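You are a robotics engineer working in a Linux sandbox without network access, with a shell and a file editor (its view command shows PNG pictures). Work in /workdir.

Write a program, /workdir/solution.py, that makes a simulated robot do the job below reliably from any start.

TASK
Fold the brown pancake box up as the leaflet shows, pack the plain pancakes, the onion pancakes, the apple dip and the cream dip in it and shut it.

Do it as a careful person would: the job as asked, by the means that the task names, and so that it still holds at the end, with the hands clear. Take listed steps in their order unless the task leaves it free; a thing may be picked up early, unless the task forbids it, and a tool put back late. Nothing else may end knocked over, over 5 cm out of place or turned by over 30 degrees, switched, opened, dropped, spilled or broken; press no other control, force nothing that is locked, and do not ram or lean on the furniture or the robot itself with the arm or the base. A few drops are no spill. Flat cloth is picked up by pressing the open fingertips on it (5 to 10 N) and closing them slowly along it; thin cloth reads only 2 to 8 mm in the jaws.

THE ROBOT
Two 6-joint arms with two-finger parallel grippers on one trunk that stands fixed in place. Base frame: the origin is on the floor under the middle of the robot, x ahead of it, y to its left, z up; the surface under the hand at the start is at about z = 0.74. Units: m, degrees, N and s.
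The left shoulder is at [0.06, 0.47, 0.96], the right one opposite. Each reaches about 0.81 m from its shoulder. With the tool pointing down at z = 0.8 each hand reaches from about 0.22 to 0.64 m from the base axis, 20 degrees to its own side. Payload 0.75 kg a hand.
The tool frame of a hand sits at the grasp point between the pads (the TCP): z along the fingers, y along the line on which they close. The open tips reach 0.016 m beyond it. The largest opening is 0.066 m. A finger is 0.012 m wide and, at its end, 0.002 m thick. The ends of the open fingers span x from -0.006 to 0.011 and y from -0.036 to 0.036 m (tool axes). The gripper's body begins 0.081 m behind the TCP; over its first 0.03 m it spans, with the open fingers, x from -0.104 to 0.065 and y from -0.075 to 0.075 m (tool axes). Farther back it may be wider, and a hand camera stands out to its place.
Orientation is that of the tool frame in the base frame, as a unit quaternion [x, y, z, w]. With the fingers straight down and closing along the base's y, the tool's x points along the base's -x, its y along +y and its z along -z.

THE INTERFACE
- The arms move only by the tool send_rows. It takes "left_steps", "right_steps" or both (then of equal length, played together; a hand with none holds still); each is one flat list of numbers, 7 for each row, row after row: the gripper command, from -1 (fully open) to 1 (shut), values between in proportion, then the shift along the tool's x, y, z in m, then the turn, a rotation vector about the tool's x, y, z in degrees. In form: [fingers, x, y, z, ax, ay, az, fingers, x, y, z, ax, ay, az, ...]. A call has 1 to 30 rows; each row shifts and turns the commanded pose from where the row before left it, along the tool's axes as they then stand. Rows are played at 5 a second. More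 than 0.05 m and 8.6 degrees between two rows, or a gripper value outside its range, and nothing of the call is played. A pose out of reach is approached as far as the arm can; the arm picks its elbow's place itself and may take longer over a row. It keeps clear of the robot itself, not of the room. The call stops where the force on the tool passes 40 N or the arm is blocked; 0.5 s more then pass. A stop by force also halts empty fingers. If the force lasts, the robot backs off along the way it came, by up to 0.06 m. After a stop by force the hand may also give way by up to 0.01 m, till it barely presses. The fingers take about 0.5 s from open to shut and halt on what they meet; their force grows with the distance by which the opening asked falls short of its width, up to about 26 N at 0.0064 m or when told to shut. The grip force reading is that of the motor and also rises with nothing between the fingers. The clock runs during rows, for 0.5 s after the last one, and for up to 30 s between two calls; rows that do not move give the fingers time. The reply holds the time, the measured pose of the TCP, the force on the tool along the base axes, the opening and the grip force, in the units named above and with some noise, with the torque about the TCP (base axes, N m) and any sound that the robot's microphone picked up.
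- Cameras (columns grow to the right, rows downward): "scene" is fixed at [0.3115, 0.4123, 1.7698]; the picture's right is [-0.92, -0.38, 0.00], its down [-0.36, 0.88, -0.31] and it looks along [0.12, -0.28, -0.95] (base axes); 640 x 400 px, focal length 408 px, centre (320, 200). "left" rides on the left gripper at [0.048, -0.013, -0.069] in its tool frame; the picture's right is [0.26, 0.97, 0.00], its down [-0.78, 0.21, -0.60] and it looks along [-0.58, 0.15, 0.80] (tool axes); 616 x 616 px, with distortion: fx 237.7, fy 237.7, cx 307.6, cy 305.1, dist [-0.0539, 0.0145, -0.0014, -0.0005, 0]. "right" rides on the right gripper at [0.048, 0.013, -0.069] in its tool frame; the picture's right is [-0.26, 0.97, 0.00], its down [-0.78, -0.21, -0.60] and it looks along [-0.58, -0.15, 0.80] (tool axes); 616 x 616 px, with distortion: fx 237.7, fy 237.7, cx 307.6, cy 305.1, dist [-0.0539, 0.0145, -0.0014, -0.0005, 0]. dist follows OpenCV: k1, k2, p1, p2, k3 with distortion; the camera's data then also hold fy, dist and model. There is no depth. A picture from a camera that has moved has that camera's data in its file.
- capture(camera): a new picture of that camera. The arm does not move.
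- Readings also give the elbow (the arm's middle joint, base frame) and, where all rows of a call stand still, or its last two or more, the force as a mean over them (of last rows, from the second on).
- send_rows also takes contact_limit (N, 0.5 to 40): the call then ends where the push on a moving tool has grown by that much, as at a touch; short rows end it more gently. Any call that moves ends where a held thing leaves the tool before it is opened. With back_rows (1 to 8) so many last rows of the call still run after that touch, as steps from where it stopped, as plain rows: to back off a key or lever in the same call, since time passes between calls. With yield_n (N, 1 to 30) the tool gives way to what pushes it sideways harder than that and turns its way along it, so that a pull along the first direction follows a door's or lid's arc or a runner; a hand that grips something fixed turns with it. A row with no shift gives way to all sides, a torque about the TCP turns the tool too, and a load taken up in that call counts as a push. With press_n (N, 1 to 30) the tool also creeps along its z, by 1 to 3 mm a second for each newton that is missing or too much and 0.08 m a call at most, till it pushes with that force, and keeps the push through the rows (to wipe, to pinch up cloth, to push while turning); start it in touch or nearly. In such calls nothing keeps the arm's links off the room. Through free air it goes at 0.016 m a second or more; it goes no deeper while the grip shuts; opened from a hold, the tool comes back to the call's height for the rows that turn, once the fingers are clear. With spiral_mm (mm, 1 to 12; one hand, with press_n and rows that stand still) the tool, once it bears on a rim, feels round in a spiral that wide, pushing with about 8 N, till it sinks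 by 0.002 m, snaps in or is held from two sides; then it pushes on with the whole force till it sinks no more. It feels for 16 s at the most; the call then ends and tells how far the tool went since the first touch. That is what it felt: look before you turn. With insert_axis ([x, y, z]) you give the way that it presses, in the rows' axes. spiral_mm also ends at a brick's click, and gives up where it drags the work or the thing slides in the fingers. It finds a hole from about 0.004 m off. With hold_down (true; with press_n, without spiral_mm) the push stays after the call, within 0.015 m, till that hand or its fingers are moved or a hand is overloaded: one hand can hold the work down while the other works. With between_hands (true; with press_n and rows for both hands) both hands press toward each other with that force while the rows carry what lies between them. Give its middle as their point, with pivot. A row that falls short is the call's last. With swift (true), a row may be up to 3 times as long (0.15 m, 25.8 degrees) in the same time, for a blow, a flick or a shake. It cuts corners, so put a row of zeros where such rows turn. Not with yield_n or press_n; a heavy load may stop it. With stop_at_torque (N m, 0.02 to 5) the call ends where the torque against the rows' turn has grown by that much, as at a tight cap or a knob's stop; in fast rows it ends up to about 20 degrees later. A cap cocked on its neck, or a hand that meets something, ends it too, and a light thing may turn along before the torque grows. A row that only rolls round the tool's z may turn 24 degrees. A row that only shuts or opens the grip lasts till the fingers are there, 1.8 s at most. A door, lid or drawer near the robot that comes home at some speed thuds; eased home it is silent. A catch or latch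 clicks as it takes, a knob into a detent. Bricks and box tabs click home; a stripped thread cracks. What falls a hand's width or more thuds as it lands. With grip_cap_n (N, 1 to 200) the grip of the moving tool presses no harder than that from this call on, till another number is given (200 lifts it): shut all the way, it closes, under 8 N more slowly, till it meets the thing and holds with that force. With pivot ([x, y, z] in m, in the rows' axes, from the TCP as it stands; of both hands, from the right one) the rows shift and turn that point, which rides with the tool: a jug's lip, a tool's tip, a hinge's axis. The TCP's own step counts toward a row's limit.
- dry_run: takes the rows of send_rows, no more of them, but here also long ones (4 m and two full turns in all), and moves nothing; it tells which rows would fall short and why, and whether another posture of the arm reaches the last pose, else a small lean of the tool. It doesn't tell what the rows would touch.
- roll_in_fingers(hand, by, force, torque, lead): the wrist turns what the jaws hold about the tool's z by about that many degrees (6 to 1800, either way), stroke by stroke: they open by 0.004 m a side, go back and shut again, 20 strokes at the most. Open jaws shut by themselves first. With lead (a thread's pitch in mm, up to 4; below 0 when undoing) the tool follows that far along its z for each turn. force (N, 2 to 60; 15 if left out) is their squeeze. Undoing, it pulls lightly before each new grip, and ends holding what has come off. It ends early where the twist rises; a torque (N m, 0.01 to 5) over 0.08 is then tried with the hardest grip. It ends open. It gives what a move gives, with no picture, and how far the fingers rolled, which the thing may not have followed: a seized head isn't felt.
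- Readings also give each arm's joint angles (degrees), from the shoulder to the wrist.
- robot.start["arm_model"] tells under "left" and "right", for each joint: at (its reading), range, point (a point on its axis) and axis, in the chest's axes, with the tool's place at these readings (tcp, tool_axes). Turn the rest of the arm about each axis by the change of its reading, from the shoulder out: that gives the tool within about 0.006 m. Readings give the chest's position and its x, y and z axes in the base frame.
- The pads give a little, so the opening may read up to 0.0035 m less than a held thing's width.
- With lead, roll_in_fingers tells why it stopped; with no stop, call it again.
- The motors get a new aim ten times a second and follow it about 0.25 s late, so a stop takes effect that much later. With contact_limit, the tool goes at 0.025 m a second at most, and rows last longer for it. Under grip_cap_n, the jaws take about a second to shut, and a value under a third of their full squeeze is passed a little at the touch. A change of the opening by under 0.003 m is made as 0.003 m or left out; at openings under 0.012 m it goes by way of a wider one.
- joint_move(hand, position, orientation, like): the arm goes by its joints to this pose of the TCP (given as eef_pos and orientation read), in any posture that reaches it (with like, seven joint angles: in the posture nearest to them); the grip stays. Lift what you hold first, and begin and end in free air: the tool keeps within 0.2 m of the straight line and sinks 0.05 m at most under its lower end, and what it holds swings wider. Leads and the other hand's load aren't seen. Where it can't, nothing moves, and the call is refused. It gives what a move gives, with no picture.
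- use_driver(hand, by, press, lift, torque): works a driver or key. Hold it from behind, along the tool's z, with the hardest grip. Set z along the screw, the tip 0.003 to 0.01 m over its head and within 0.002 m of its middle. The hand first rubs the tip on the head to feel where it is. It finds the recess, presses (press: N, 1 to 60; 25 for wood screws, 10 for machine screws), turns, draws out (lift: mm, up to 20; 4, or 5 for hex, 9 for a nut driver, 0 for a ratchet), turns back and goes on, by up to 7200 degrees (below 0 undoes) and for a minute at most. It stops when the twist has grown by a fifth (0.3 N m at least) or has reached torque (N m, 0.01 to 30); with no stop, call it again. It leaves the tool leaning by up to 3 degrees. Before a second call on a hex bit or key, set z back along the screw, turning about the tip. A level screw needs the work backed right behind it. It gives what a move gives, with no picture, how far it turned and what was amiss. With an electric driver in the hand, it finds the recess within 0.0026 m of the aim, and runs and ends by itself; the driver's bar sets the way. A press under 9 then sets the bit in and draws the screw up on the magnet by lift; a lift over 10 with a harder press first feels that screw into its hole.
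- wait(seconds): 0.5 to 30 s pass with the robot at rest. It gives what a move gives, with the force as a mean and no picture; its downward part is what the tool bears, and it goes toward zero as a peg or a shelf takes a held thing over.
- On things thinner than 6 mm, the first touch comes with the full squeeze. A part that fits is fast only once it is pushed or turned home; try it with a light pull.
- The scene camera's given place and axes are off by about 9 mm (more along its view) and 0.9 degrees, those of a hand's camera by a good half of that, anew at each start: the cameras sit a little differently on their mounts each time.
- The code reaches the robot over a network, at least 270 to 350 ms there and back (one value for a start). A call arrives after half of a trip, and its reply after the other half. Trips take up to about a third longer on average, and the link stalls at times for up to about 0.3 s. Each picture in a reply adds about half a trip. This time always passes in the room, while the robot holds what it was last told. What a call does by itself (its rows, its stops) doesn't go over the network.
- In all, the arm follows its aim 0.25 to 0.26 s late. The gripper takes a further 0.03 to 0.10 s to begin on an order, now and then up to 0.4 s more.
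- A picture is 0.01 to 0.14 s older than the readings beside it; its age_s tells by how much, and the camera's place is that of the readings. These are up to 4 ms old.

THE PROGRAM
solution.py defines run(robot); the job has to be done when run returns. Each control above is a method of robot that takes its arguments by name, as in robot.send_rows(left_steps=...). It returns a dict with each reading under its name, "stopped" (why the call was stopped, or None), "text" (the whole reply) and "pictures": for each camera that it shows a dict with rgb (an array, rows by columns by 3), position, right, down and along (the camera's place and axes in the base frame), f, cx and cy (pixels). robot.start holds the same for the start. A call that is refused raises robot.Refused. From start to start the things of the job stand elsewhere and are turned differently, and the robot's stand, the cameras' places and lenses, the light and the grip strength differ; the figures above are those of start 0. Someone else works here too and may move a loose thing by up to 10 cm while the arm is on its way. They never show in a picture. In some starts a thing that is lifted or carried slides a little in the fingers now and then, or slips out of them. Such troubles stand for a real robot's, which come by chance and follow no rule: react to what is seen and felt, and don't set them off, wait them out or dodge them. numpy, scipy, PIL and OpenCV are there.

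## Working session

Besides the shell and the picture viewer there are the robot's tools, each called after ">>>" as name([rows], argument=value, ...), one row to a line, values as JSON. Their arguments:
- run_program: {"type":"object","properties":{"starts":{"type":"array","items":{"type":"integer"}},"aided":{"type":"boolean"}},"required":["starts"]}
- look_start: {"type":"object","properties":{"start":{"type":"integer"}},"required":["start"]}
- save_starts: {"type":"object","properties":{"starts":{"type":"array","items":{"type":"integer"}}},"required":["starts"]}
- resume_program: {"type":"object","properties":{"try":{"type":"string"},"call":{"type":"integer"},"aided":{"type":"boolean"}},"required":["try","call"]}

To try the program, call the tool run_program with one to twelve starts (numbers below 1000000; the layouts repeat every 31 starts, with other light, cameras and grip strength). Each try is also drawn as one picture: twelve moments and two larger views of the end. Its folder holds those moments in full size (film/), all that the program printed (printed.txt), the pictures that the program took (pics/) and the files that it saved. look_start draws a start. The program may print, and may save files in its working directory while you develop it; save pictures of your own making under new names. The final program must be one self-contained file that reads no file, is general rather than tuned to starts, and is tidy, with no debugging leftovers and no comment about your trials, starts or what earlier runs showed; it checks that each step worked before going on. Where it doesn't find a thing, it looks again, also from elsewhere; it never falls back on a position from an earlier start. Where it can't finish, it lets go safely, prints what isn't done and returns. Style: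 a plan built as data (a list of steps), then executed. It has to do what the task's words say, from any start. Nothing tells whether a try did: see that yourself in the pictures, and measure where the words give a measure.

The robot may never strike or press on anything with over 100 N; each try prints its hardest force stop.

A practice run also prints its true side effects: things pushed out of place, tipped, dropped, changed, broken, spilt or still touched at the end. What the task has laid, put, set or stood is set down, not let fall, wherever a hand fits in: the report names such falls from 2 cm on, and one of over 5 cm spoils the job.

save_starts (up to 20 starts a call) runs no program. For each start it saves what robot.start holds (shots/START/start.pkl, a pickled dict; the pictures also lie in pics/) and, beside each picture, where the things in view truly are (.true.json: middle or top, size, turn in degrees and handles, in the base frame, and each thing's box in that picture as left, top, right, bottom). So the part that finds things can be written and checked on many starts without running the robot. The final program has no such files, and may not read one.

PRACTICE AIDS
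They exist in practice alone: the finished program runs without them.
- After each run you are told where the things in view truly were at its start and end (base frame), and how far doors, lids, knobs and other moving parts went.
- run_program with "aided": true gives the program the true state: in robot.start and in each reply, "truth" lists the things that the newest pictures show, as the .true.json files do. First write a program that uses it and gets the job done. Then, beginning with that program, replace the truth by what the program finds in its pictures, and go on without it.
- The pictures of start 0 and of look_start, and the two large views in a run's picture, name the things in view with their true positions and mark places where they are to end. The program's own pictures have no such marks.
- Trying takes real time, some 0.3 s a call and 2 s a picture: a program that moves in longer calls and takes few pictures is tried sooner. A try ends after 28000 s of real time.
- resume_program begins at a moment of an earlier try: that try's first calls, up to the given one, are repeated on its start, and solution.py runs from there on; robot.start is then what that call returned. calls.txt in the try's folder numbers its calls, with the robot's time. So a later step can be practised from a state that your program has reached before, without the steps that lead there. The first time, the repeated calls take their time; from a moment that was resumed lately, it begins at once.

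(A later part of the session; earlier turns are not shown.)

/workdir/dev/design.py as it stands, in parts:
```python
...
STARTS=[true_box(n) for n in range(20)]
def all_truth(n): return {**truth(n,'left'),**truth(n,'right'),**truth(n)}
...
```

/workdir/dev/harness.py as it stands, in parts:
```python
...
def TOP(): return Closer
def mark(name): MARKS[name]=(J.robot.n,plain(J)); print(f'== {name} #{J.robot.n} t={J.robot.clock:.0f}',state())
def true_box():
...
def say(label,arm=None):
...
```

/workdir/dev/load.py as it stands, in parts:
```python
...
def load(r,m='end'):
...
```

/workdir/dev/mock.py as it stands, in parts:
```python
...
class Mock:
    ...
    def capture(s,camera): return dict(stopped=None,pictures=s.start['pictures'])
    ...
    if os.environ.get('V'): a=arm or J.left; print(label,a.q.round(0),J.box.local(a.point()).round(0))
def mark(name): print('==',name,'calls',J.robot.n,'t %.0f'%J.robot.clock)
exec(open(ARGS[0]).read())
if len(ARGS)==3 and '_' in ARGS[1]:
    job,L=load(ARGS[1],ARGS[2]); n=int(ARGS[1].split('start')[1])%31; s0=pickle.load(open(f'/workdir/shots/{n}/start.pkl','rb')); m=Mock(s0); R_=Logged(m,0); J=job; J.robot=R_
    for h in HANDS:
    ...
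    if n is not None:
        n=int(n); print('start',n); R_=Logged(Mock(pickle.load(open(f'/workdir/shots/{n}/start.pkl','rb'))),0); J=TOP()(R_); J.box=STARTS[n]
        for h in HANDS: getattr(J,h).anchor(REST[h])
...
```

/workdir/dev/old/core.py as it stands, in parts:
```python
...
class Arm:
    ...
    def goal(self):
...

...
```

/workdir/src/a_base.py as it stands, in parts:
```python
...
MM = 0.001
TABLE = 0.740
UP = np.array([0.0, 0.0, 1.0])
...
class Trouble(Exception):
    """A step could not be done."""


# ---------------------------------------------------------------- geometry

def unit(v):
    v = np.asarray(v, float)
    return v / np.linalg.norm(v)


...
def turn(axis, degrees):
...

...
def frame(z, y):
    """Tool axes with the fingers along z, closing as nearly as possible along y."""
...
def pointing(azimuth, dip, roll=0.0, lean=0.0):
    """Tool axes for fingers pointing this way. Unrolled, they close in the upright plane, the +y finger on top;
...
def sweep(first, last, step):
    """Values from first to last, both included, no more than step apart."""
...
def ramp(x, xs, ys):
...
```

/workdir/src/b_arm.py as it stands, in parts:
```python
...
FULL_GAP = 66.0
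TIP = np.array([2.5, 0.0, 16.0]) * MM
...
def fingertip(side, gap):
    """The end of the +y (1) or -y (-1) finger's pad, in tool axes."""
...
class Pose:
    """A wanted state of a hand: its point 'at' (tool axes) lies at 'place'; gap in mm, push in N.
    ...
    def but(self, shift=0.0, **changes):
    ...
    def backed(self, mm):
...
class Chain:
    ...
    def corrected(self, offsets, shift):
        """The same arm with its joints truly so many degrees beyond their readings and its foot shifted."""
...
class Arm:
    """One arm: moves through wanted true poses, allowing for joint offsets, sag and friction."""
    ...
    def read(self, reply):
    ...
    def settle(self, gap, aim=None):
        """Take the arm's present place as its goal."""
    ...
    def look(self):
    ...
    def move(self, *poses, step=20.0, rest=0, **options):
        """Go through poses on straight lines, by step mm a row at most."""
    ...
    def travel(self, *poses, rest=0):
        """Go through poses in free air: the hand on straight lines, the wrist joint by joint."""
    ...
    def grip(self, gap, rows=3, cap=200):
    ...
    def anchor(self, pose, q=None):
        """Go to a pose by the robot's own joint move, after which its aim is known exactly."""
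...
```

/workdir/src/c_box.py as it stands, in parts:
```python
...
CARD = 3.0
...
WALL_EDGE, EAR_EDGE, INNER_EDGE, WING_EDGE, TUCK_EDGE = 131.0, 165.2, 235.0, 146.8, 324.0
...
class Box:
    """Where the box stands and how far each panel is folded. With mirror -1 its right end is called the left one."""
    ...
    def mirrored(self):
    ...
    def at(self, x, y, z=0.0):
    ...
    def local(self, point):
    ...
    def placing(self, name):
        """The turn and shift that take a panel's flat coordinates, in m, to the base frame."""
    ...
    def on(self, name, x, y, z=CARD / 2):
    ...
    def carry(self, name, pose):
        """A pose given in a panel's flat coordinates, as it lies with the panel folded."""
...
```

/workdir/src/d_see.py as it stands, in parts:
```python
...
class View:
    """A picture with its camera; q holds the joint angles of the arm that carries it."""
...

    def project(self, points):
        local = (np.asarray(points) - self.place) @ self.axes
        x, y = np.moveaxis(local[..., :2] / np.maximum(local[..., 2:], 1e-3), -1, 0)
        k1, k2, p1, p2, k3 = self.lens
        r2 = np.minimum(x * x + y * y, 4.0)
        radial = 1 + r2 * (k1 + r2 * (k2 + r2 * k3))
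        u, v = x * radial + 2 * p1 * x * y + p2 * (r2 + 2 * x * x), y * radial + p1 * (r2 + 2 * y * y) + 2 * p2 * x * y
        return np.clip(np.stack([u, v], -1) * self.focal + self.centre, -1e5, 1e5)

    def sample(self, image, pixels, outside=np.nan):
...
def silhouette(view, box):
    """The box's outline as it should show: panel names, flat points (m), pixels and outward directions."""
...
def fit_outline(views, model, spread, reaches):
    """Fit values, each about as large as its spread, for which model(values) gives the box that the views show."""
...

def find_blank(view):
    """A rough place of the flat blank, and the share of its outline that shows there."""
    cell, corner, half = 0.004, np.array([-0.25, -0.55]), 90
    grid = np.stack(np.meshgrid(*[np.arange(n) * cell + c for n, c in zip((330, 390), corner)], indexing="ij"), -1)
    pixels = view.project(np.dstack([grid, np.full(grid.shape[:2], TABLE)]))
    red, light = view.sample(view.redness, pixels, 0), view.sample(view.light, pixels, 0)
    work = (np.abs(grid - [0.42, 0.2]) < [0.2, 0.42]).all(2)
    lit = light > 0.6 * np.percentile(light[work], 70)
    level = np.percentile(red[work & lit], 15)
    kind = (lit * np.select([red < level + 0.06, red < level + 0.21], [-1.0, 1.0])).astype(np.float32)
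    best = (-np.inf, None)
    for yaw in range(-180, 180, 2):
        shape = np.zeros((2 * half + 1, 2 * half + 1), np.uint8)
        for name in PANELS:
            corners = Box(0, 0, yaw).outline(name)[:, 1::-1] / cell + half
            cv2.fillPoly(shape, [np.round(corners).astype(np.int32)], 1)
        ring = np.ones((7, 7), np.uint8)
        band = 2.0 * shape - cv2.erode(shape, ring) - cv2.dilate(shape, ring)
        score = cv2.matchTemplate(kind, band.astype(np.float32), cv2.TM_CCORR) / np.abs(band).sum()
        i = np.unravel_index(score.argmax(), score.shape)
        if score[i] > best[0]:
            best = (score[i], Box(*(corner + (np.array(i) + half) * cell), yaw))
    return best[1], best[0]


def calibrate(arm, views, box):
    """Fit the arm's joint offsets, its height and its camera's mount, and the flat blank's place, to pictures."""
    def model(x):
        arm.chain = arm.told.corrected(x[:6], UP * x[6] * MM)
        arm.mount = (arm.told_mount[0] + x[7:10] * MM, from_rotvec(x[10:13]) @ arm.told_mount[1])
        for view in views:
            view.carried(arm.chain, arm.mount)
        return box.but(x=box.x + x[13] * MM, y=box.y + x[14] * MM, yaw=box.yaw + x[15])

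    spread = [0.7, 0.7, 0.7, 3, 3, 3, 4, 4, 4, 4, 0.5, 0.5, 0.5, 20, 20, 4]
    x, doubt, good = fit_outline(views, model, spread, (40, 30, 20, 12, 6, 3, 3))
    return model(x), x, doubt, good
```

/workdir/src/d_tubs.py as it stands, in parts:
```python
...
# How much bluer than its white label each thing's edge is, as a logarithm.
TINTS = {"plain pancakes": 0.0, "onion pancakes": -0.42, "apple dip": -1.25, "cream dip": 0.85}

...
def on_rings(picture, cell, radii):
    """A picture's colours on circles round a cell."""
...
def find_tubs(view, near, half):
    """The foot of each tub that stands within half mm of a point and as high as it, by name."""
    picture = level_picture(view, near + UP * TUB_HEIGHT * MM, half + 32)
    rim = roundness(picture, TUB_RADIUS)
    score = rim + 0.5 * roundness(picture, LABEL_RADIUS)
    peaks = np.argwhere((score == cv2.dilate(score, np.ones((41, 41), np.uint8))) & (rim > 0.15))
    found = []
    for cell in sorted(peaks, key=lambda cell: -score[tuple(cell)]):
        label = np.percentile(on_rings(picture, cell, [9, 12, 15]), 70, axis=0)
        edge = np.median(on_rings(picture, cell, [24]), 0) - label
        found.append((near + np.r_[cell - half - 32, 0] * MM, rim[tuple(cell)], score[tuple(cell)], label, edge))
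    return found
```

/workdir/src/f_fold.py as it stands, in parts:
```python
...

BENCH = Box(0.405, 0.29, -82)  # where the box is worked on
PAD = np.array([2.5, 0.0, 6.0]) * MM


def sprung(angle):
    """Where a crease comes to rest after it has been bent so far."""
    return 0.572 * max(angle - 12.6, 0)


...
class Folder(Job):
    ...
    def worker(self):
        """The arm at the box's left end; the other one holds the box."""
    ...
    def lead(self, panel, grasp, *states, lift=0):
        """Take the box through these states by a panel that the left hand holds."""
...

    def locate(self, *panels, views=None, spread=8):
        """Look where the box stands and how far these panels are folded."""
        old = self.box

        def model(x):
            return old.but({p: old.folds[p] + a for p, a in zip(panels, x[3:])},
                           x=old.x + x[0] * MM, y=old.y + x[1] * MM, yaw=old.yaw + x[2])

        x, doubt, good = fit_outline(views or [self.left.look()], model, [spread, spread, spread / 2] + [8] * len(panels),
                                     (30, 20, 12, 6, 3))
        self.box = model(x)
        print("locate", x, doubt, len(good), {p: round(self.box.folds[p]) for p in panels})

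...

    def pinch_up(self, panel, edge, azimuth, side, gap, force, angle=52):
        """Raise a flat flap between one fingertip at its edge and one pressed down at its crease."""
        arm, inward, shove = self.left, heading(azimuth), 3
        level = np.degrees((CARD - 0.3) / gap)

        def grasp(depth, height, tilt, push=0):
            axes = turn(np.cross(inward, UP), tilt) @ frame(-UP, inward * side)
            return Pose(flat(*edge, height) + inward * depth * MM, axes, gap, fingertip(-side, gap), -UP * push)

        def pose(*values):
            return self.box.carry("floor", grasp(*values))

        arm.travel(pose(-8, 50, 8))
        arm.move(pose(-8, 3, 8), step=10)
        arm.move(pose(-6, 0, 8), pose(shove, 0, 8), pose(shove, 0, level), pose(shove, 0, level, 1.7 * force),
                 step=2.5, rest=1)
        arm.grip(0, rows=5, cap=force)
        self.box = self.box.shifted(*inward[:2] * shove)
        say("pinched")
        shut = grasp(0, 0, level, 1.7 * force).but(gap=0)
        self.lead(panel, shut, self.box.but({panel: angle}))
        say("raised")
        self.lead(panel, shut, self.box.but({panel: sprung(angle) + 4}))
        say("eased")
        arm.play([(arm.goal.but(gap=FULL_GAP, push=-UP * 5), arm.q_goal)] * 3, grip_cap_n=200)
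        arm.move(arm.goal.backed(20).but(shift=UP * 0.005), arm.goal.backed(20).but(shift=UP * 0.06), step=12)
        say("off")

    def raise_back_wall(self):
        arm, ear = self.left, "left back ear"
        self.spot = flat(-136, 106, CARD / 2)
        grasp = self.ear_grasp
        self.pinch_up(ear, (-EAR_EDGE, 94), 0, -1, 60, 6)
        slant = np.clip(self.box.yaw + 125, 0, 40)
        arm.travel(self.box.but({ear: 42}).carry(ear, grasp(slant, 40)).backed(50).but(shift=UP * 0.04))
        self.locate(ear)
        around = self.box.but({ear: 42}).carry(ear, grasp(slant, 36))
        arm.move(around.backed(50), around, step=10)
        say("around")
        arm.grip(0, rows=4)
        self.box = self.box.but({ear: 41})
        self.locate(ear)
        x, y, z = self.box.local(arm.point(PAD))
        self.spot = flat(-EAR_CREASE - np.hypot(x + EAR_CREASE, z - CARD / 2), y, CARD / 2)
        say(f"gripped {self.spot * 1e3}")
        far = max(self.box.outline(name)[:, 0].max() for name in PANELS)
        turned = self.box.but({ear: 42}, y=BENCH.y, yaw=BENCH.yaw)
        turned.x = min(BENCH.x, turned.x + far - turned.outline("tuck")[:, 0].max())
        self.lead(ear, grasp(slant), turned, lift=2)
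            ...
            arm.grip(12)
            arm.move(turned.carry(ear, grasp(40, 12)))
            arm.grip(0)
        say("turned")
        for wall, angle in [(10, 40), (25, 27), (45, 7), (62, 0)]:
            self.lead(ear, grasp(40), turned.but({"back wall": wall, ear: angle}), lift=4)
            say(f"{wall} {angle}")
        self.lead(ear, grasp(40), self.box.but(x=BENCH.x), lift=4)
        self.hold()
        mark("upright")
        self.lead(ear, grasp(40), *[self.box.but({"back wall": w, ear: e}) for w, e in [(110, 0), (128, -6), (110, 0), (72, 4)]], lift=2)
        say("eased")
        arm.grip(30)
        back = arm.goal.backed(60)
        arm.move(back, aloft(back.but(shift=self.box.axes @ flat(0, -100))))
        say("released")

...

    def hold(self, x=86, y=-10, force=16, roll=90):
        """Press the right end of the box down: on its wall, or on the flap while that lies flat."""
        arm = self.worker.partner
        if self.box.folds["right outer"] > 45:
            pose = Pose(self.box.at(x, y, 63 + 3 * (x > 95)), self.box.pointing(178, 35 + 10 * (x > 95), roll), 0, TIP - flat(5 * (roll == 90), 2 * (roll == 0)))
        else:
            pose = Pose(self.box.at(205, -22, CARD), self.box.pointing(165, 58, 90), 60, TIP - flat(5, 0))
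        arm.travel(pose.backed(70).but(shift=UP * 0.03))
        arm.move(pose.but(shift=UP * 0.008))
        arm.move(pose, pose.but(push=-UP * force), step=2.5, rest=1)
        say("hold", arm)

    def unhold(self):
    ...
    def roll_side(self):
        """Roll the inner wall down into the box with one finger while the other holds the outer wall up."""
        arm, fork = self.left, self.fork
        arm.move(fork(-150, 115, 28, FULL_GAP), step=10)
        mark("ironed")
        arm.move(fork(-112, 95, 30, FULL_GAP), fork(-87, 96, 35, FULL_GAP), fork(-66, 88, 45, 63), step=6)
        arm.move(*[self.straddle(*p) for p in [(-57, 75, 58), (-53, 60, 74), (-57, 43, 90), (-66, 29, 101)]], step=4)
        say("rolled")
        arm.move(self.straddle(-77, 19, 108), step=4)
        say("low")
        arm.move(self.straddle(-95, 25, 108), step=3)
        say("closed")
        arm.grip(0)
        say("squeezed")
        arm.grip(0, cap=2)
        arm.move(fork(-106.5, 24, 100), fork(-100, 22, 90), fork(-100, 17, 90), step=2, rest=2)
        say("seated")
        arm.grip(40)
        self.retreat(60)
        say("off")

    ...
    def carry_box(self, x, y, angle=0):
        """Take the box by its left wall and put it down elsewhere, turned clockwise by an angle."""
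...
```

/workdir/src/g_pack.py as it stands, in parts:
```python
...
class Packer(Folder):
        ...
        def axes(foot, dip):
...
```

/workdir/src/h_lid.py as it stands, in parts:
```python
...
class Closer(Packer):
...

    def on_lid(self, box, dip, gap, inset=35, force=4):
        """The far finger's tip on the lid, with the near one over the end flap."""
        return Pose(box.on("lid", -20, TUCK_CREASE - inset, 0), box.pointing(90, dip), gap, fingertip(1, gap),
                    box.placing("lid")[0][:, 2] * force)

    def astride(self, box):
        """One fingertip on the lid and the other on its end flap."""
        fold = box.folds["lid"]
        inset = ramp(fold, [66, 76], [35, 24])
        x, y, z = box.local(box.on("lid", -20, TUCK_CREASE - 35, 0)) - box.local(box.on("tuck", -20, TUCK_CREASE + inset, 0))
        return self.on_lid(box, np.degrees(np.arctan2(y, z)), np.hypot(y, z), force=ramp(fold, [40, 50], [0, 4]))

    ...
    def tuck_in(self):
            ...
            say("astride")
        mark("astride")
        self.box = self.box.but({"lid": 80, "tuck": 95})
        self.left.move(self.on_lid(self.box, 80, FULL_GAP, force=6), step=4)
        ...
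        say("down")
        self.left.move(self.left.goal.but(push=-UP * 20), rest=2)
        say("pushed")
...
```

```bash
cd /workdir && python3 - <<'E'
s=open('src/d_see.py').read()
a=s.index('def find_blank(view)'); b=s.index('def calibrate(')
new='''def card_map(view):
    """1 where a picture shows brown card, -1 where it shows the green table, else 0."""
    table = np.stack(np.meshgrid(np.linspace(0.26, 0.6, 30), np.linspace(-0.25, 0.65, 60), TABLE), -1).reshape(-1, 3)
    pixels = view.project(table)
    red, light = view.sample(view.redness, pixels, 0), view.sample(view.light, pixels, 0)
    dark = 0.4 * np.percentile(light[light > 0], 80)
    level = np.percentile(red[light > 1.5 * dark], 10)
    return ((view.light > dark) * np.select([view.redness < level + 0.06, view.redness < level + 0.23], [-1, 1])).astype(np.float32)


def border(view, box, width):
    """Places that lie so many mm inside and outside of the box's outline, as a camera sees it."""
    names, flat, pixels, out = silhouette(view, box)
    world = np.array([box.on(name, *point / MM) for name, point in zip(names, flat)]).reshape(-1, 3)
    across = out @ view.axes[:, :2].T * width * MM
    return world - across, world + across


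def clash(views, box):
    """The share of the box's outline inside which the pictures show the table instead."""
    inside = np.concatenate([view.sample(card_map(view), view.project(border(view, box, 4)[0]), 0) for view in views])
    return (inside < -0.5).sum() / max((np.abs(inside) > 0.5).sum(), 1)


def search(view, box, reach, swing):
    """The place, within reach mm and swing degrees of a box's, at which its outline suits a picture best."""
    kinds = card_map(view)
    for step, degrees in [(16, 6), (5, 2)]:
        inside, outside = (points[::3] - box.at(0, 0) for points in border(view.above(box), box, step * 0.6))
        offsets = sweep(-reach, reach, step) * MM
        places = box.at(0, 0) + np.stack(np.meshgrid(offsets, offsets, 0), -1).reshape(-1, 1, 3)
        best = (-np.inf, box)
        for angle in sweep(-swing, swing, degrees):
            within, without = (view.sample(kinds, view.project(places + points @ turn(UP, angle).T), 0)
                               for points in (inside, outside))
            score = (within - without).mean(1)
            if score.max() > best[0]:
                x, y, _ = places[score.argmax(), 0]
                best = (score.max(), box.but(x=x, y=y, yaw=box.yaw + angle))
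        box, reach, swing = best[1], 20, 8
    return box, best[0] / 2


'''
s=s[:a]+new+s[a:]
s=s.replace('''    def project(self, points):''','''    def above(self, box):
        """This camera, turned to a box and with a lens wide enough to show all of it."""
        other = copy.copy(self)
        other.axes, other.focal = frame(box.at(0, 60) - self.place, self.axes[:, 1]), self.focal / 2.5
        return other

    def project(self, points):''')
open('src/d_see.py','w').write(s)
E
cat > dev/t_search.py <<'E'
exec(open('/workdir/dev/load.py').read())
for n in range(20):
    s=pickle.load(open(f'/workdir/shots/{n}/start.pkl','rb')); B=STARTS[n]; txt=''
    for cam in ('scene','left'):
        v=View(s['pictures'][cam]); t=time.time(); b,sc=search(v,Box(0.38,0.25,-90),200,180 if cam=='scene' else 60); t=time.time()-t; o,so=find_blank(v)
        txt+=f' | {cam} {(b.x-B.x)*1e3:.0f},{(b.y-B.y)*1e3:.0f},{b.yaw-B.yaw:.0f} sc {sc:.2f} t{t:.1f} clash {clash([v],b):.2f} old {(o.x-B.x)*1e3:.0f},{(o.y-B.y)*1e3:.0f},{o.yaw-B.yaw:.0f}'
    print(n,txt)
E
python3 dev/t_search.py
```

```text
0  | scene 2,7,0 sc 0.42 t1.1 clash 0.12 old -2,9,0 | left 8,17,-4 sc 0.56 t0.5 clash 0.09 old 6,21,-4
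1  | scene -29,-7,0 sc 0.55 t0.9 clash 0.12 old -25,-5,0 | left 8,-2,0 sc 0.69 t0.4 clash 0.00 old 7,-5,0
2  | scene 7,-2,-1 sc 0.75 t0.9 clash 0.04 old 6,-1,-1 | left -9,8,-1 sc 0.40 t0.4 clash 0.00 old -10,7,-1
3  | scene 18,-3,1 sc 0.74 t0.9 clash 0.00 old 17,-2,1 | left 17,2,5 sc 0.22 t0.4 clash 0.55 old 9,2,3
4  | scene 8,-7,0 sc 0.67 t1.0 clash 0.15 old 9,-9,0 | left -18,14,2 sc 0.57 t0.4 clash 0.06 old -15,19,2
5  | scene -9,6,0 sc 0.60 t0.9 clash 0.14 old -12,10,0 | left -3,-21,0 sc 0.73 t0.4 clash 0.04 old 0,-18,0
6  | scene 9,-9,1 sc 0.54 t0.9 clash 0.09 old 10,-11,1 | left -1,-5,-1 sc 0.53 t0.4 clash 0.04 old 2,-3,-1
7  | scene 11,0,-1 sc 0.54 t0.9 clash 0.24 old 9,-0,-1 | left 6,-21,5 sc 0.52 t0.4 clash 0.27 old 9,-16,5
8  | scene -14,-10,-1 sc 0.55 t0.9 clash 0.08 old -11,-8,-1 | left 18,12,-3 sc 0.44 t0.4 clash 0.00 old 17,16,-3
9  | scene -7,-27,0 sc 0.70 t0.9 clash 0.06 old -7,-26,0 | left 9,5,-4 sc 0.45 t0.4 clash 0.01 old 13,6,-4
10  | scene 15,-15,-1 sc 0.62 t1.0 clash 0.17 old 13,-18,-1 | left -17,-4,1 sc 0.35 t0.4 clash 0.08 old -11,-10,3
11  | scene 1,1,1 sc 0.57 t0.9 clash 0.16 old 0,-0,1 | left 33,12,-3 sc 0.25 t0.4 clash 0.04 old 40,12,-5
12  | scene 12,-0,0 sc 0.83 t0.9 clash 0.00 old 13,-2,0 | left 7,-22,2 sc 0.55 t0.4 clash 0.00 old 9,-22,2
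13  | scene 15,17,0 sc 0.41 t1.0 clash 0.02 old 21,16,0 | left -6,-41,-2 sc 0.47 t0.4 clash 0.37 old -3,-40,-4
14  | scene -24,9,0 sc 0.67 t1.0 clash 0.25 old -21,4,0 | left -4,-1,0 sc 0.41 t0.5 clash 0.42 old -9,4,-2
15  | scene 6,-10,2 sc 0.57 t0.9 clash 0.11 old 4,-8,0 | left -10,-6,2 sc 0.48 t0.4 clash 0.21 old -8,-8,2
16  | scene 25,-4,0 sc 0.40 t0.9 clash 0.45 old 22,-1,0 | left 4,7,2 sc 0.44 t0.4 clash 0.06 old 2,7,2
17  | scene 19,-9,1 sc 0.38 t0.9 clash 0.09 old 13,-9,1 | left -13,-4,-1 sc 0.52 t0.4 clash 0.04 old -7,-5,-1
18  | scene 0,16,0 sc 0.40 t1.0 clash 0.24 old 1,9,2 | left 6,26,4 sc 0.51 t0.4 clash 0.06 old 9,29,2
19  | scene 12,-10,-1 sc 0.39 t0.9 clash 0.41 old 10,-12,-1 | left 23,-11,-3 sc 0.32 t0.4 clash 0.07 old 26,-12,-3
```

```bash
cd /workdir && python3 - <<'E'
s=open('src/d_see.py').read()
a=s.index('def find_blank(view)'); b=s.index('def calibrate(')
s=s[:a]+s[b:]
s=s.replace("    return model(x), x, doubt, good\n","    print('calib', x, len(good))  # dev\n    return model(x), len(good)\n")
open('src/d_see.py','w').write(s)

s=open('src/d_tubs.py').read()
a=s.index('    peaks = np.argwhere')
s=s[:a]+'''    peaks = np.argwhere((score == cv2.dilate(score, np.ones((41, 41), np.uint8))) & (score > 0.5) & (rim > 0.38))
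    found = {}
    for cell in sorted(peaks, key=lambda cell: score[tuple(cell)]):
        label = np.percentile(on_rings(picture, cell, [9, 12, 15]), 70, axis=0)
        red, _, blue = np.median(on_rings(picture, cell, [24]), 0) - label
        if label.mean() > 4.5 and abs(label[0] - label[1]) < 0.35:
            name = min(TINTS, key=lambda name: abs(TINTS[name] - blue + red))
            found[name] = near + np.r_[cell - half - 32, 0] * MM
    return found
'''
s=s.replace('"plain pancakes": 0.0, "onion pancakes": -0.42, "apple dip": -1.25','"plain pancakes": 0.03, "onion pancakes": -0.37, "apple dip": -0.9')
open('src/d_tubs.py','w').write(s)
E
cat > src/e_job.py <<'E'


# ---------------------------------------------------------------- finding the box

REST = {"left": Pose([0.30, 0.56, 0.96], pointing(0, 90, -90), FULL_GAP),
        "right": Pose([0.33, -0.25, 0.99], pointing(0, 90, -90), FULL_GAP)}

# Where each hand looks at the flat blank from: shift (m), height (m), azimuth, dip and roll.
LOOKS = {"left": [(-0.06, 0.0, 0.20, 0, 90, -90), (0.02, -0.10, 0.15, 70, 90, -90), (0.03, 0.0, 0.13, 30, 55, 90),
                  (0.10, 0.08, 0.17, -150, 90, -90), (0.02, 0.14, 0.15, -80, 90, -90), (0.0, 0.05, 0.12, -90, 50, 180),
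                  (0.03, 0.0, 0.13, -80, 55, 90), (0.0, 0.04, 0.13, 150, 70, 90)],
         "right": [(0.0, -0.02, 0.20, 90, 90, -90), (0.05, -0.05, 0.16, 135, 90, -90), (0.0, 0.06, 0.22, 20, 55, 135),
                   (-0.04, -0.02, 0.15, 50, 90, -90), (0.05, 0.08, 0.12, 100, 40, 0), (0.0, 0.10, 0.15, 90, 40, 90)]}


class Job:
    def __init__(self, robot):
        self.robot = robot
        self.left, self.right = Arm(robot, "left"), Arm(robot, "right")
        self.left.partner, self.right.partner = self.right, self.left
        self.box = Box(0.38, 0.25, -90)
        self.tubs = {}

    def scene(self):
        return View(self.robot.capture(camera="scene")["pictures"]["scene"])

    def survey(self, arm, centre):
        """Look at the blank from all sides, to learn the arm's errors and the blank's place as this arm finds it."""
        poses = [Pose([centre[0] + x, centre[1] + y, TABLE + height], pointing(*angles), FULL_GAP)
                 for x, y, height, *angles in LOOKS[arm.name]]
        arm.anchor(poses[0])
        views = []
        for pose in poses:
            arm.travel(pose, rest=2)
            views.append(arm.look())
        box, matches = calibrate(arm, views, search(views[0], self.box, 130, 48)[0])
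        arm.settle(FULL_GAP, arm.aim)
        arm.travel(REST[arm.name])
        print(arm.name, "clash", [round(clash([view], box), 2) for view in views], "box", box.x, box.y, box.yaw)  # dev
        require(matches > 500 and max(clash([view], box) for view in views) < 0.15, "the flat box does not show clearly")
        return box

    def find_box(self):
        self.box = search(self.scene(), self.box, 220, 180)[0]
        self.box = self.survey(self.left, (np.clip(self.box.x, 0.36, 0.42), np.clip(self.box.y, 0.14, 0.36)))
        seen = self.survey(self.right, (0.36, 0.0))
        twist = self.box.yaw - seen.yaw
        foot = self.right.chain.points[0]
        shift = self.box.at(0, 0) - foot - turn(UP, twist) @ (seen.at(0, 0) - foot)
        print("twist", twist, "shift", shift * 1e3)  # dev
        require(abs(twist) < 3 and np.linalg.norm(shift) < 20 * MM, "the two hands find the box in different places")
        self.right.chain = self.right.chain.corrected(np.eye(6)[0] * twist * self.right.chain.axes[0, 2], shift)
        self.right.settle(FULL_GAP, self.right.aim)

    def locate(self, views, *panels):
        """Fit where the box stands and how far these panels are folded; tell whether the pictures bear that out."""
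        old = self.box

        def model(x):
            return old.but({panel: old.folds[panel] + angle for panel, angle in zip(panels, x[3:])},
                           x=old.x + x[0] * MM, y=old.y + x[1] * MM, yaw=old.yaw + x[2])

        x, doubt, good = fit_outline(views, model, [8, 8, 4] + [8] * len(panels), (30, 20, 12, 6, 3))
        print("locate", x[:3], doubt[:3], len(good), "clash %.2f" % clash(views, model(x)), {p: (round(model(x).folds[p]), round(d)) for p, d in zip(panels, doubt[3:])})  # dev
        if len(good) < 30 or clash(views, model(x)) > 0.25:
            return False
        self.box = model(x)
        return True

    def inspect(self, *panels):
        """Look at the box from its left end. Where it is not there, look for it from high above."""
        for height in (240, 300, None):
            views = []
            for place, dip in [((-150, -10, 140), 65), ((-200, -20, 120), 48)]:
                self.left.travel(Pose(self.box.at(*place), self.box.pointing(0, dip, 90), FULL_GAP), rest=1)
                views.append(self.left.look())
            if self.locate(views, *panels):
                say("looked")
                return
            require(height, "the box is not to be found")
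            self.left.travel(Pose(self.box.at(-190, -20, height), self.box.pointing(0, 75, 90), FULL_GAP), rest=1)
            self.box = search(self.left.look(), self.box, 130, 36)[0]


E
python3 - <<'E'
s=open('/workdir/src/a_base.py').read()
s=s.replace('''    """A step could not be done."""
''','''    """A step could not be done."""


def require(condition, complaint):
    if not condition:
        raise Trouble(complaint)
''')
open('/workdir/src/a_base.py','w').write(s)

s=open('/workdir/src/f_fold.py').read()
a=s.index('    def locate(self'); b=s.index('    def pinch_up')
s=s[:a]+s[b:]
s=s.replace('''        arm.travel(pose(-8, 50, 8))
''','''        arm.travel(pose(-8, 50, 8), rest=1)
        require(self.locate([arm.look()]), "the box has been moved")
''')
s=s.replace('''        say("raised")
        self.lead(panel, shut, self.box.but({panel: sprung(angle) + 4}))
''','''        say("raised")
        require(arm.opening > gap - 15, f"the {panel} slipped from the fingers")
        self.lead(panel, shut, self.box.but({panel: sprung(angle) + 4}))
        self.box = self.box.but({panel: sprung(angle)})
''')
a=s.index('    def raise_back_wall'); b=s.index('        say("around")')
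s=s[:a]+'''    def raise_back_wall(self):
        """Take the box by its raised back ear, draw it to the bench and stand the back wall up with it."""
        arm, ear = self.left, "left back ear"
        self.spot = flat(-136, 106, CARD / 2)
        grasp = self.ear_grasp
        slant = np.clip(self.box.yaw + 125, 0, 40)
        around = self.box.but({ear: 42}).carry(ear, grasp(slant, 44))
        run_up = -unit(around.axes[:, 2] * [1, 1, 0]) * 0.05
        arm.travel(around.but(shift=run_up + UP * 0.06), rest=1)
        require(self.locate([arm.look()]), "the box has been moved")
        around = self.box.but({ear: 42}).carry(ear, grasp(slant, 44))
        arm.move(around.but(shift=run_up + UP * 0.004), around, step=10)
'''+s[b:]
s=s.replace('''        self.locate(ear)
        x, y, z''','''        self.locate([arm.look()])
        x, y, z''')
s=s.replace('        mark("upright")\n','').replace('        mark("ironed")\n','')
s=s.replace('''        self.hold()
''','''        self.hold("flap")
''')
s=s.replace('''        arm.grip(30)
        back = arm.goal.backed(60)''','''        self.box = self.box.but({"back wall": 70, ear: 0})
        arm.grip(30)
        back = arm.goal.backed(60)''')
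a=s.index('    def hold(self'); b=s.index('        arm.travel(pose.backed(70).but(shift=UP * 0.03))')
s=s[:a]+'''    def hold(self, where):
        """Press the right end of the box down with the other hand."""
        arm = self.worker.partner
        place, angles, gap, inset, force = HOLDS[where]
        pose = Pose(self.box.at(*place), self.box.pointing(*angles), gap, TIP - flat(*inset))
'''+s[b:]
s=s.replace('''PAD = np.array([2.5, 0.0, 6.0]) * MM
''','''PAD = np.array([2.5, 0.0, 6.0]) * MM

# Ways to hold the box down: place, hand's angles, gap, which edge of the fingertips bears, and force.
HOLDS = {"flap": ((205, -22, CARD), (165, 58, 90), 60, (5, 0), 16),
         "wall": ((86, -11, 63), (178, 35, 90), 0, (5, 0), 22),
         "rim": ((101.5, -15, 66), (178, 45, 0), 0, (0, 2), 24)}
''')
open('/workdir/src/f_fold.py','w').write(s)
E
cat > src/g_pack.py <<'E'


# ---------------------------------------------------------------- packing

COUNTER = Box(0.42, 0.205, -86)  # where the box is filled and shut
HANDOVER = np.array([0.285, 0.12, TABLE])  # where the right hand leaves a tub for the left one
PLACES = {"plain pancakes": (-35, 35), "onion pancakes": (35, 35), "apple dip": (-35, -29), "cream dip": (35, -29)}
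TRAY_LOOKS = [(0.42, -0.14), (0.31, -0.14), (0.52, -0.17), (0.40, -0.28), (0.36, -0.02)]
TRAY_FLOOR = 4
SOFT_GRIP = 4


def tub_grasp(foot, axes, gap=FULL_GAP):
    return Pose(foot + UP * 0.018, axes, gap, PAD)


class Packer(Folder):
    def look_for(self, name):
        """Look over the tray and round it until a tub shows."""
        for x, y in TRAY_LOOKS:
            if name not in self.tubs:
                self.right.travel(Pose([x, y, 0.96], pointing(10, 85, -90), FULL_GAP), rest=2)
                self.tubs.update(find_tubs(self.right.look(), np.array([x, y, TABLE + TRAY_FLOOR * MM]), 200))
                print("tubs", self.tubs)  # dev
        require(name in self.tubs, f"the {name} is not to be found")
        return self.tubs.pop(name)

    def pick(self, arm, name, foot, axes_at):
        """Come down on a tub, looking again on the way, and take it softly by its sides."""
        arm.travel(tub_grasp(foot, axes_at(foot)).backed(90), rest=2)
        for height in (90, 40):
            for _ in range(3):
                arm.move(tub_grasp(foot, axes_at(foot)).backed(height), step=14, rest=2)
                found = find_tubs(arm.look(), foot, 120)
                require(name in found, f"the {name} is no longer there")
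                foot, shift = found[name], np.linalg.norm(found[name] - foot)
                print("spot", name, height, foot, round(shift / MM))  # dev
                if shift < 12 * MM:
                    break
        arm.move(tub_grasp(foot, axes_at(foot)), step=6, rest=1)
        say("around", arm)
        arm.grip(0, rows=5, cap=SOFT_GRIP)
        say("gripped", arm)
        require(arm.opening > 40, f"the {name} was missed")

    def put(self, arm, name, foot, axes, height, *via):
        """Carry a tub at this height and set it down."""
        grasp = tub_grasp(foot, axes, 0)
        up = arm.goal.but(shift=UP * (TABLE + (height + 18) * MM - arm.goal.place[2]))
        above = grasp.but(shift=UP * (up.place[2] - grasp.place[2]))
        arm.move(up, step=10)
        require(arm.opening > 40, f"the {name} slipped from the fingers")
        arm.move(*[up.but(place=above.place + shift) for shift in via], above, step=18, rest=1)
        say("above", arm)
        require(arm.opening > 40, f"the {name} slipped from the fingers")
        arm.move(grasp.but(shift=UP * 0.006), step=9)
        arm.move(grasp.but(shift=-UP * 0.001), step=2.5, rest=1)
        say("down", arm)
        arm.grip(61.5)
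        arm.move(arm.goal.backed(90), step=12, rest=1)
        say("off", arm)

    def bring(self, name):
        """The right hand fetches a tub and leaves it before the box."""
        arm, foot = self.right, self.look_for(name)
        dip = ramp(np.linalg.norm(foot[:2] - arm.chain.points[0, :2]), [0.50, 0.62, 0.70], [76, 70, 55])

        def axes_at(foot):
            x, y = foot[:2] - arm.chain.points[0, :2]
            return pointing(np.degrees(np.arctan2(y, x)) - ramp(foot[0], [0.36, 0.44], [0, 1]) * ramp(foot[1], [-0.08, 0], [0, 25]),
                            dip, -90)

        self.pick(arm, name, foot, axes_at)
        self.put(arm, name, HANDOVER, axes_at(HANDOVER), 42, flat(0, -120))
        arm.travel(REST["right"])

    def stow(self, name):
        """The left hand sets a tub into the box."""
        arm, (x, y) = self.left, PLACES[name]
        axes = self.box.pointing(0, 90, 0, 25 * (y > 0))
        self.pick(arm, name, HANDOVER, lambda foot: turn(UP, 60) @ axes)
        self.put(arm, name, self.box.at(x, y, CARD), axes, 74)
        found = find_tubs(arm.look(), self.box.at(0, 0, CARD), 100)
        print("in box", {n: self.box.local(p)[:2] for n, p in found.items()})  # dev
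        arm.travel(Pose(self.box.at(-60, -60, 150), self.box.pointing(0, 90, 0), FULL_GAP))
        require(name in found, f"the {name} does not show in the box")
E
python3 - <<'E'
s=open('/workdir/src/h_lid.py').read()
s=s.replace('''def on_lid(self, box, dip, gap, inset=35, force=4):''','''def on_lid(self, box, dip, gap, force):''')
s=s.replace('''TUCK_CREASE - inset, 0), box.pointing(90, dip), gap, fingertip(1, gap),
                    box.placing("lid")[0][:, 2] * force)''','''TUCK_CREASE - 35, 0), box.pointing(90, dip), gap, fingertip(1, gap), -UP * force)''')
s=s.replace('force=ramp(fold, [40, 50], [0, 4])','ramp(fold, [40, 50], [0, 3])').replace('force=6','6').replace('        mark("astride")\n','')
s=s.replace('''        self.left.move(self.left.goal.but(push=-UP * 20), rest=2)''','''        self.left.move(self.left.goal.but(push=-UP * 16), rest=2)''')
open('/workdir/src/h_lid.py','w').write(s)
s=open('/workdir/src/f_fold.py').read()
s+='''
    def turn_box(self, onto, half_turns):
        """Turn the box round so that its other end comes to the left hand."""
        self.unhold()
        self.right.travel(REST["right"])
        self.inspect()
        self.carry_box(onto.x, onto.y, (self.box.yaw - onto.yaw) % 360)
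        self.box = self.box.mirrored().but(yaw=onto.yaw)
        self.left.move(self.left.goal.but(shift=self.box.axes @ flat(-60, -60 * self.box.mirror, 60)))
'''
s=s.replace('def turn_box(self, onto, half_turns)','def turn_box(self, onto)')
s=s.replace('''BENCH = Box(0.405, 0.29, -82)  # where the box is worked on
''','''BENCH = Box(0.405, 0.29, -82)  # where the first end of the box is folded
TURNED = Box(0.42, 0.205, 98)  # and where the second
''')
open('/workdir/src/f_fold.py','w').write(s)
E
cat >> src/h_lid.py <<'E'

    def change_ends(self):
        """Let the hands change roles: the one that held the box works at its own end, and the other holds."""
        self.unhold()
        self.right.travel(REST["right"])
        self.inspect()
        self.box = self.box.mirrored()
E
cat > src/i_plan.py <<'E'


# ---------------------------------------------------------------- the plan

class Step:
    """A part of the job: what it is called, what is done, and the folds that pictures have to show afterwards."""

    def __init__(self, what, action, *values, shows=None):
        self.what, self.action, self.values, self.shows = what, action, values, shows


def end_steps(end):
    """The ears and the double wall of the end that lies at the left hand."""
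    return [
        Step(f"swing in the {end} back ear", Closer.swing_ear, "back"),
        Step(f"swing in the {end} front ear", Closer.swing_ear, "front", shows={"left back ear": (70, 110), "left front ear": (70, 110)}),
        Step(f"square the {end} back ear", Closer.square_ear, "back"),
        Step(f"square the {end} front ear", Closer.square_ear, "front"),
    ]


def wall_steps(end):
    return [
        Step(f"raise the {end} outer wall", Closer.raise_side),
        Step(f"roll the {end} inner wall down", Closer.roll_side),
        Step(f"press the {end} tabs home", Closer.press_side),
    ]


PLAN = [
    Step("find the flat box", Closer.find_box),
    Step("lift the left back ear", Closer.pinch_up, "left back ear", (-EAR_EDGE, 94), 0, -1, 60, 6),
    Step("raise the back wall", Closer.raise_back_wall, shows={"back wall": (50, 95)}),
    Step("lift the front wall", Closer.pinch_up, "front wall", (55, -WALL_EDGE), 90, 1, 65, 10, 46, shows={"front wall": (10, 50)}),
    Step("crease the front wall", Closer.push_wall, "front wall", 14, 144, 22, shows={"front wall": (75, 100)}),
    Step("lift the left inner wall", Closer.pinch_up, "left inner", (-237.7, -32), 0, -1, 65, 9),
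    Step("crease the back wall", Closer.push_wall, "back wall", 60, 146, 22, shows={"back wall": (75, 100), "left inner": (5, 50)}),
    *end_steps("left"),
    Step("stand the back wall upright", Closer.push_wall, "back wall", 72, 93, shows={}),
    Step("stand the front wall upright", Closer.push_wall, "front wall", 72, 93, shows={"back wall": (78, 100), "front wall": (78, 100)}),
    *wall_steps("left"),
    Step("turn the box round", Closer.turn_box, TURNED, shows={"left back ear": (-40, 40)}),
    Step("hold the box", Closer.hold, "wall"),
    Step("lift the right inner wall", Closer.pinch_up, "left inner", (-237.7, -32), 0, 1, 65, 9, shows={"left inner": (5, 50)}),
    *end_steps("right"),
    *wall_steps("right"),
    Step("turn the box back", Closer.turn_box, COUNTER, shows={}),
    *[step for name in PLACES for step in (Step(f"fetch the {name}", Closer.bring, name), Step(f"pack the {name}", Closer.stow, name))],
    Step("look at the box", Closer.inspect),
    Step("hold the box", Closer.hold, "wall"),
    Step("bend the lid's end flap", Closer.bend_tuck),
    Step("bend the lid's left wing", Closer.swing_wing),
    Step("change hands", Closer.change_ends),
    Step("hold the box", Closer.hold, "wall"),
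    Step("bend the lid's right wing", Closer.swing_wing),
    Step("change hands", Closer.change_ends),
    Step("hold the box", Closer.hold, "rim"),
    Step("lower the lid", Closer.lower_lid),
    Step("shut the lid", Closer.tuck_in),
    Step("let go", Closer.unhold, shows={"lid": (85, 95)}),
]


def perform(job, step):
    step.action(job, *step.values)
    if step.shows is not None:
        job.inspect(*step.shows)
        for panel, (least, most) in step.shows.items():
            require(least <= job.box.folds[panel] <= most, f"the {panel} stands at {job.box.folds[panel]:.0f} degrees")
E
cat > ex/full.py <<'E'
def main(j):
    for i in range(getattr(j,'next',0),len(PLAN)):
        j.next=i; mark(f'{i}',PLAN[i].what); perform(j,PLAN[i])
E
sed -i "s/^def mark(name): MARKS\[name\]=(J.robot.n,plain(J)); print(f'== {name} #/def mark(name,what=''): MARKS[name]=(J.robot.n,plain(J)); print(f'== {name} {what} #/" dev/harness.py
sed -i "s/^def mark(name): print('==',name,/def mark(name,what=''): print('==',name,what,/" dev/mock.py
cat > dev/stubs.py <<'E'
Job.locate=lambda *a,**k: True
Job.find_box=lambda s: None
Arm.look=lambda s: None
_req=require
def require(c,why):
    if not c and not re.search('slipped|missed|stands at',why): raise Trouble(why)
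def find_tubs(v,near,half):
    if half==200:
        T=all_truth(NOW); return {k:np.array([*T[k]['centre'][:2],0.744]) for k in NAMES if k in T}
    return {k:near for k in NAMES}
E
sed -i "s/n=int(n); print('start',n);/n=NOW=int(n); print('start',n);/; s/n=int(ARGS\[1\].split('start')\[1\])%31;/n=NOW=int(ARGS[1].split('start')[1])%31;/" dev/mock.py
time python3 dev/mock.py ex/full.py 13 | cut -c1-230
```

```text
start 13
== 0 find the flat box calls 2 t 0Traceback (most recent call last):
  File "/workdir/dev/mock.py", line 87, in <module>
    try: main(J)
         ~~~~^^^
  File "<string>", line 3, in main
  File "<string>", line 65, in perform
  File "<string>", line 45, in find_box
  File "<string>", line 36, in survey
  File "<string>", line 162, in search
  File "<string>", line 139, in card_map
AttributeError: 'NoneType' object has no attribute 'project'

real	0m6.396s
user	0m5.505s
sys	0m0.468s
```

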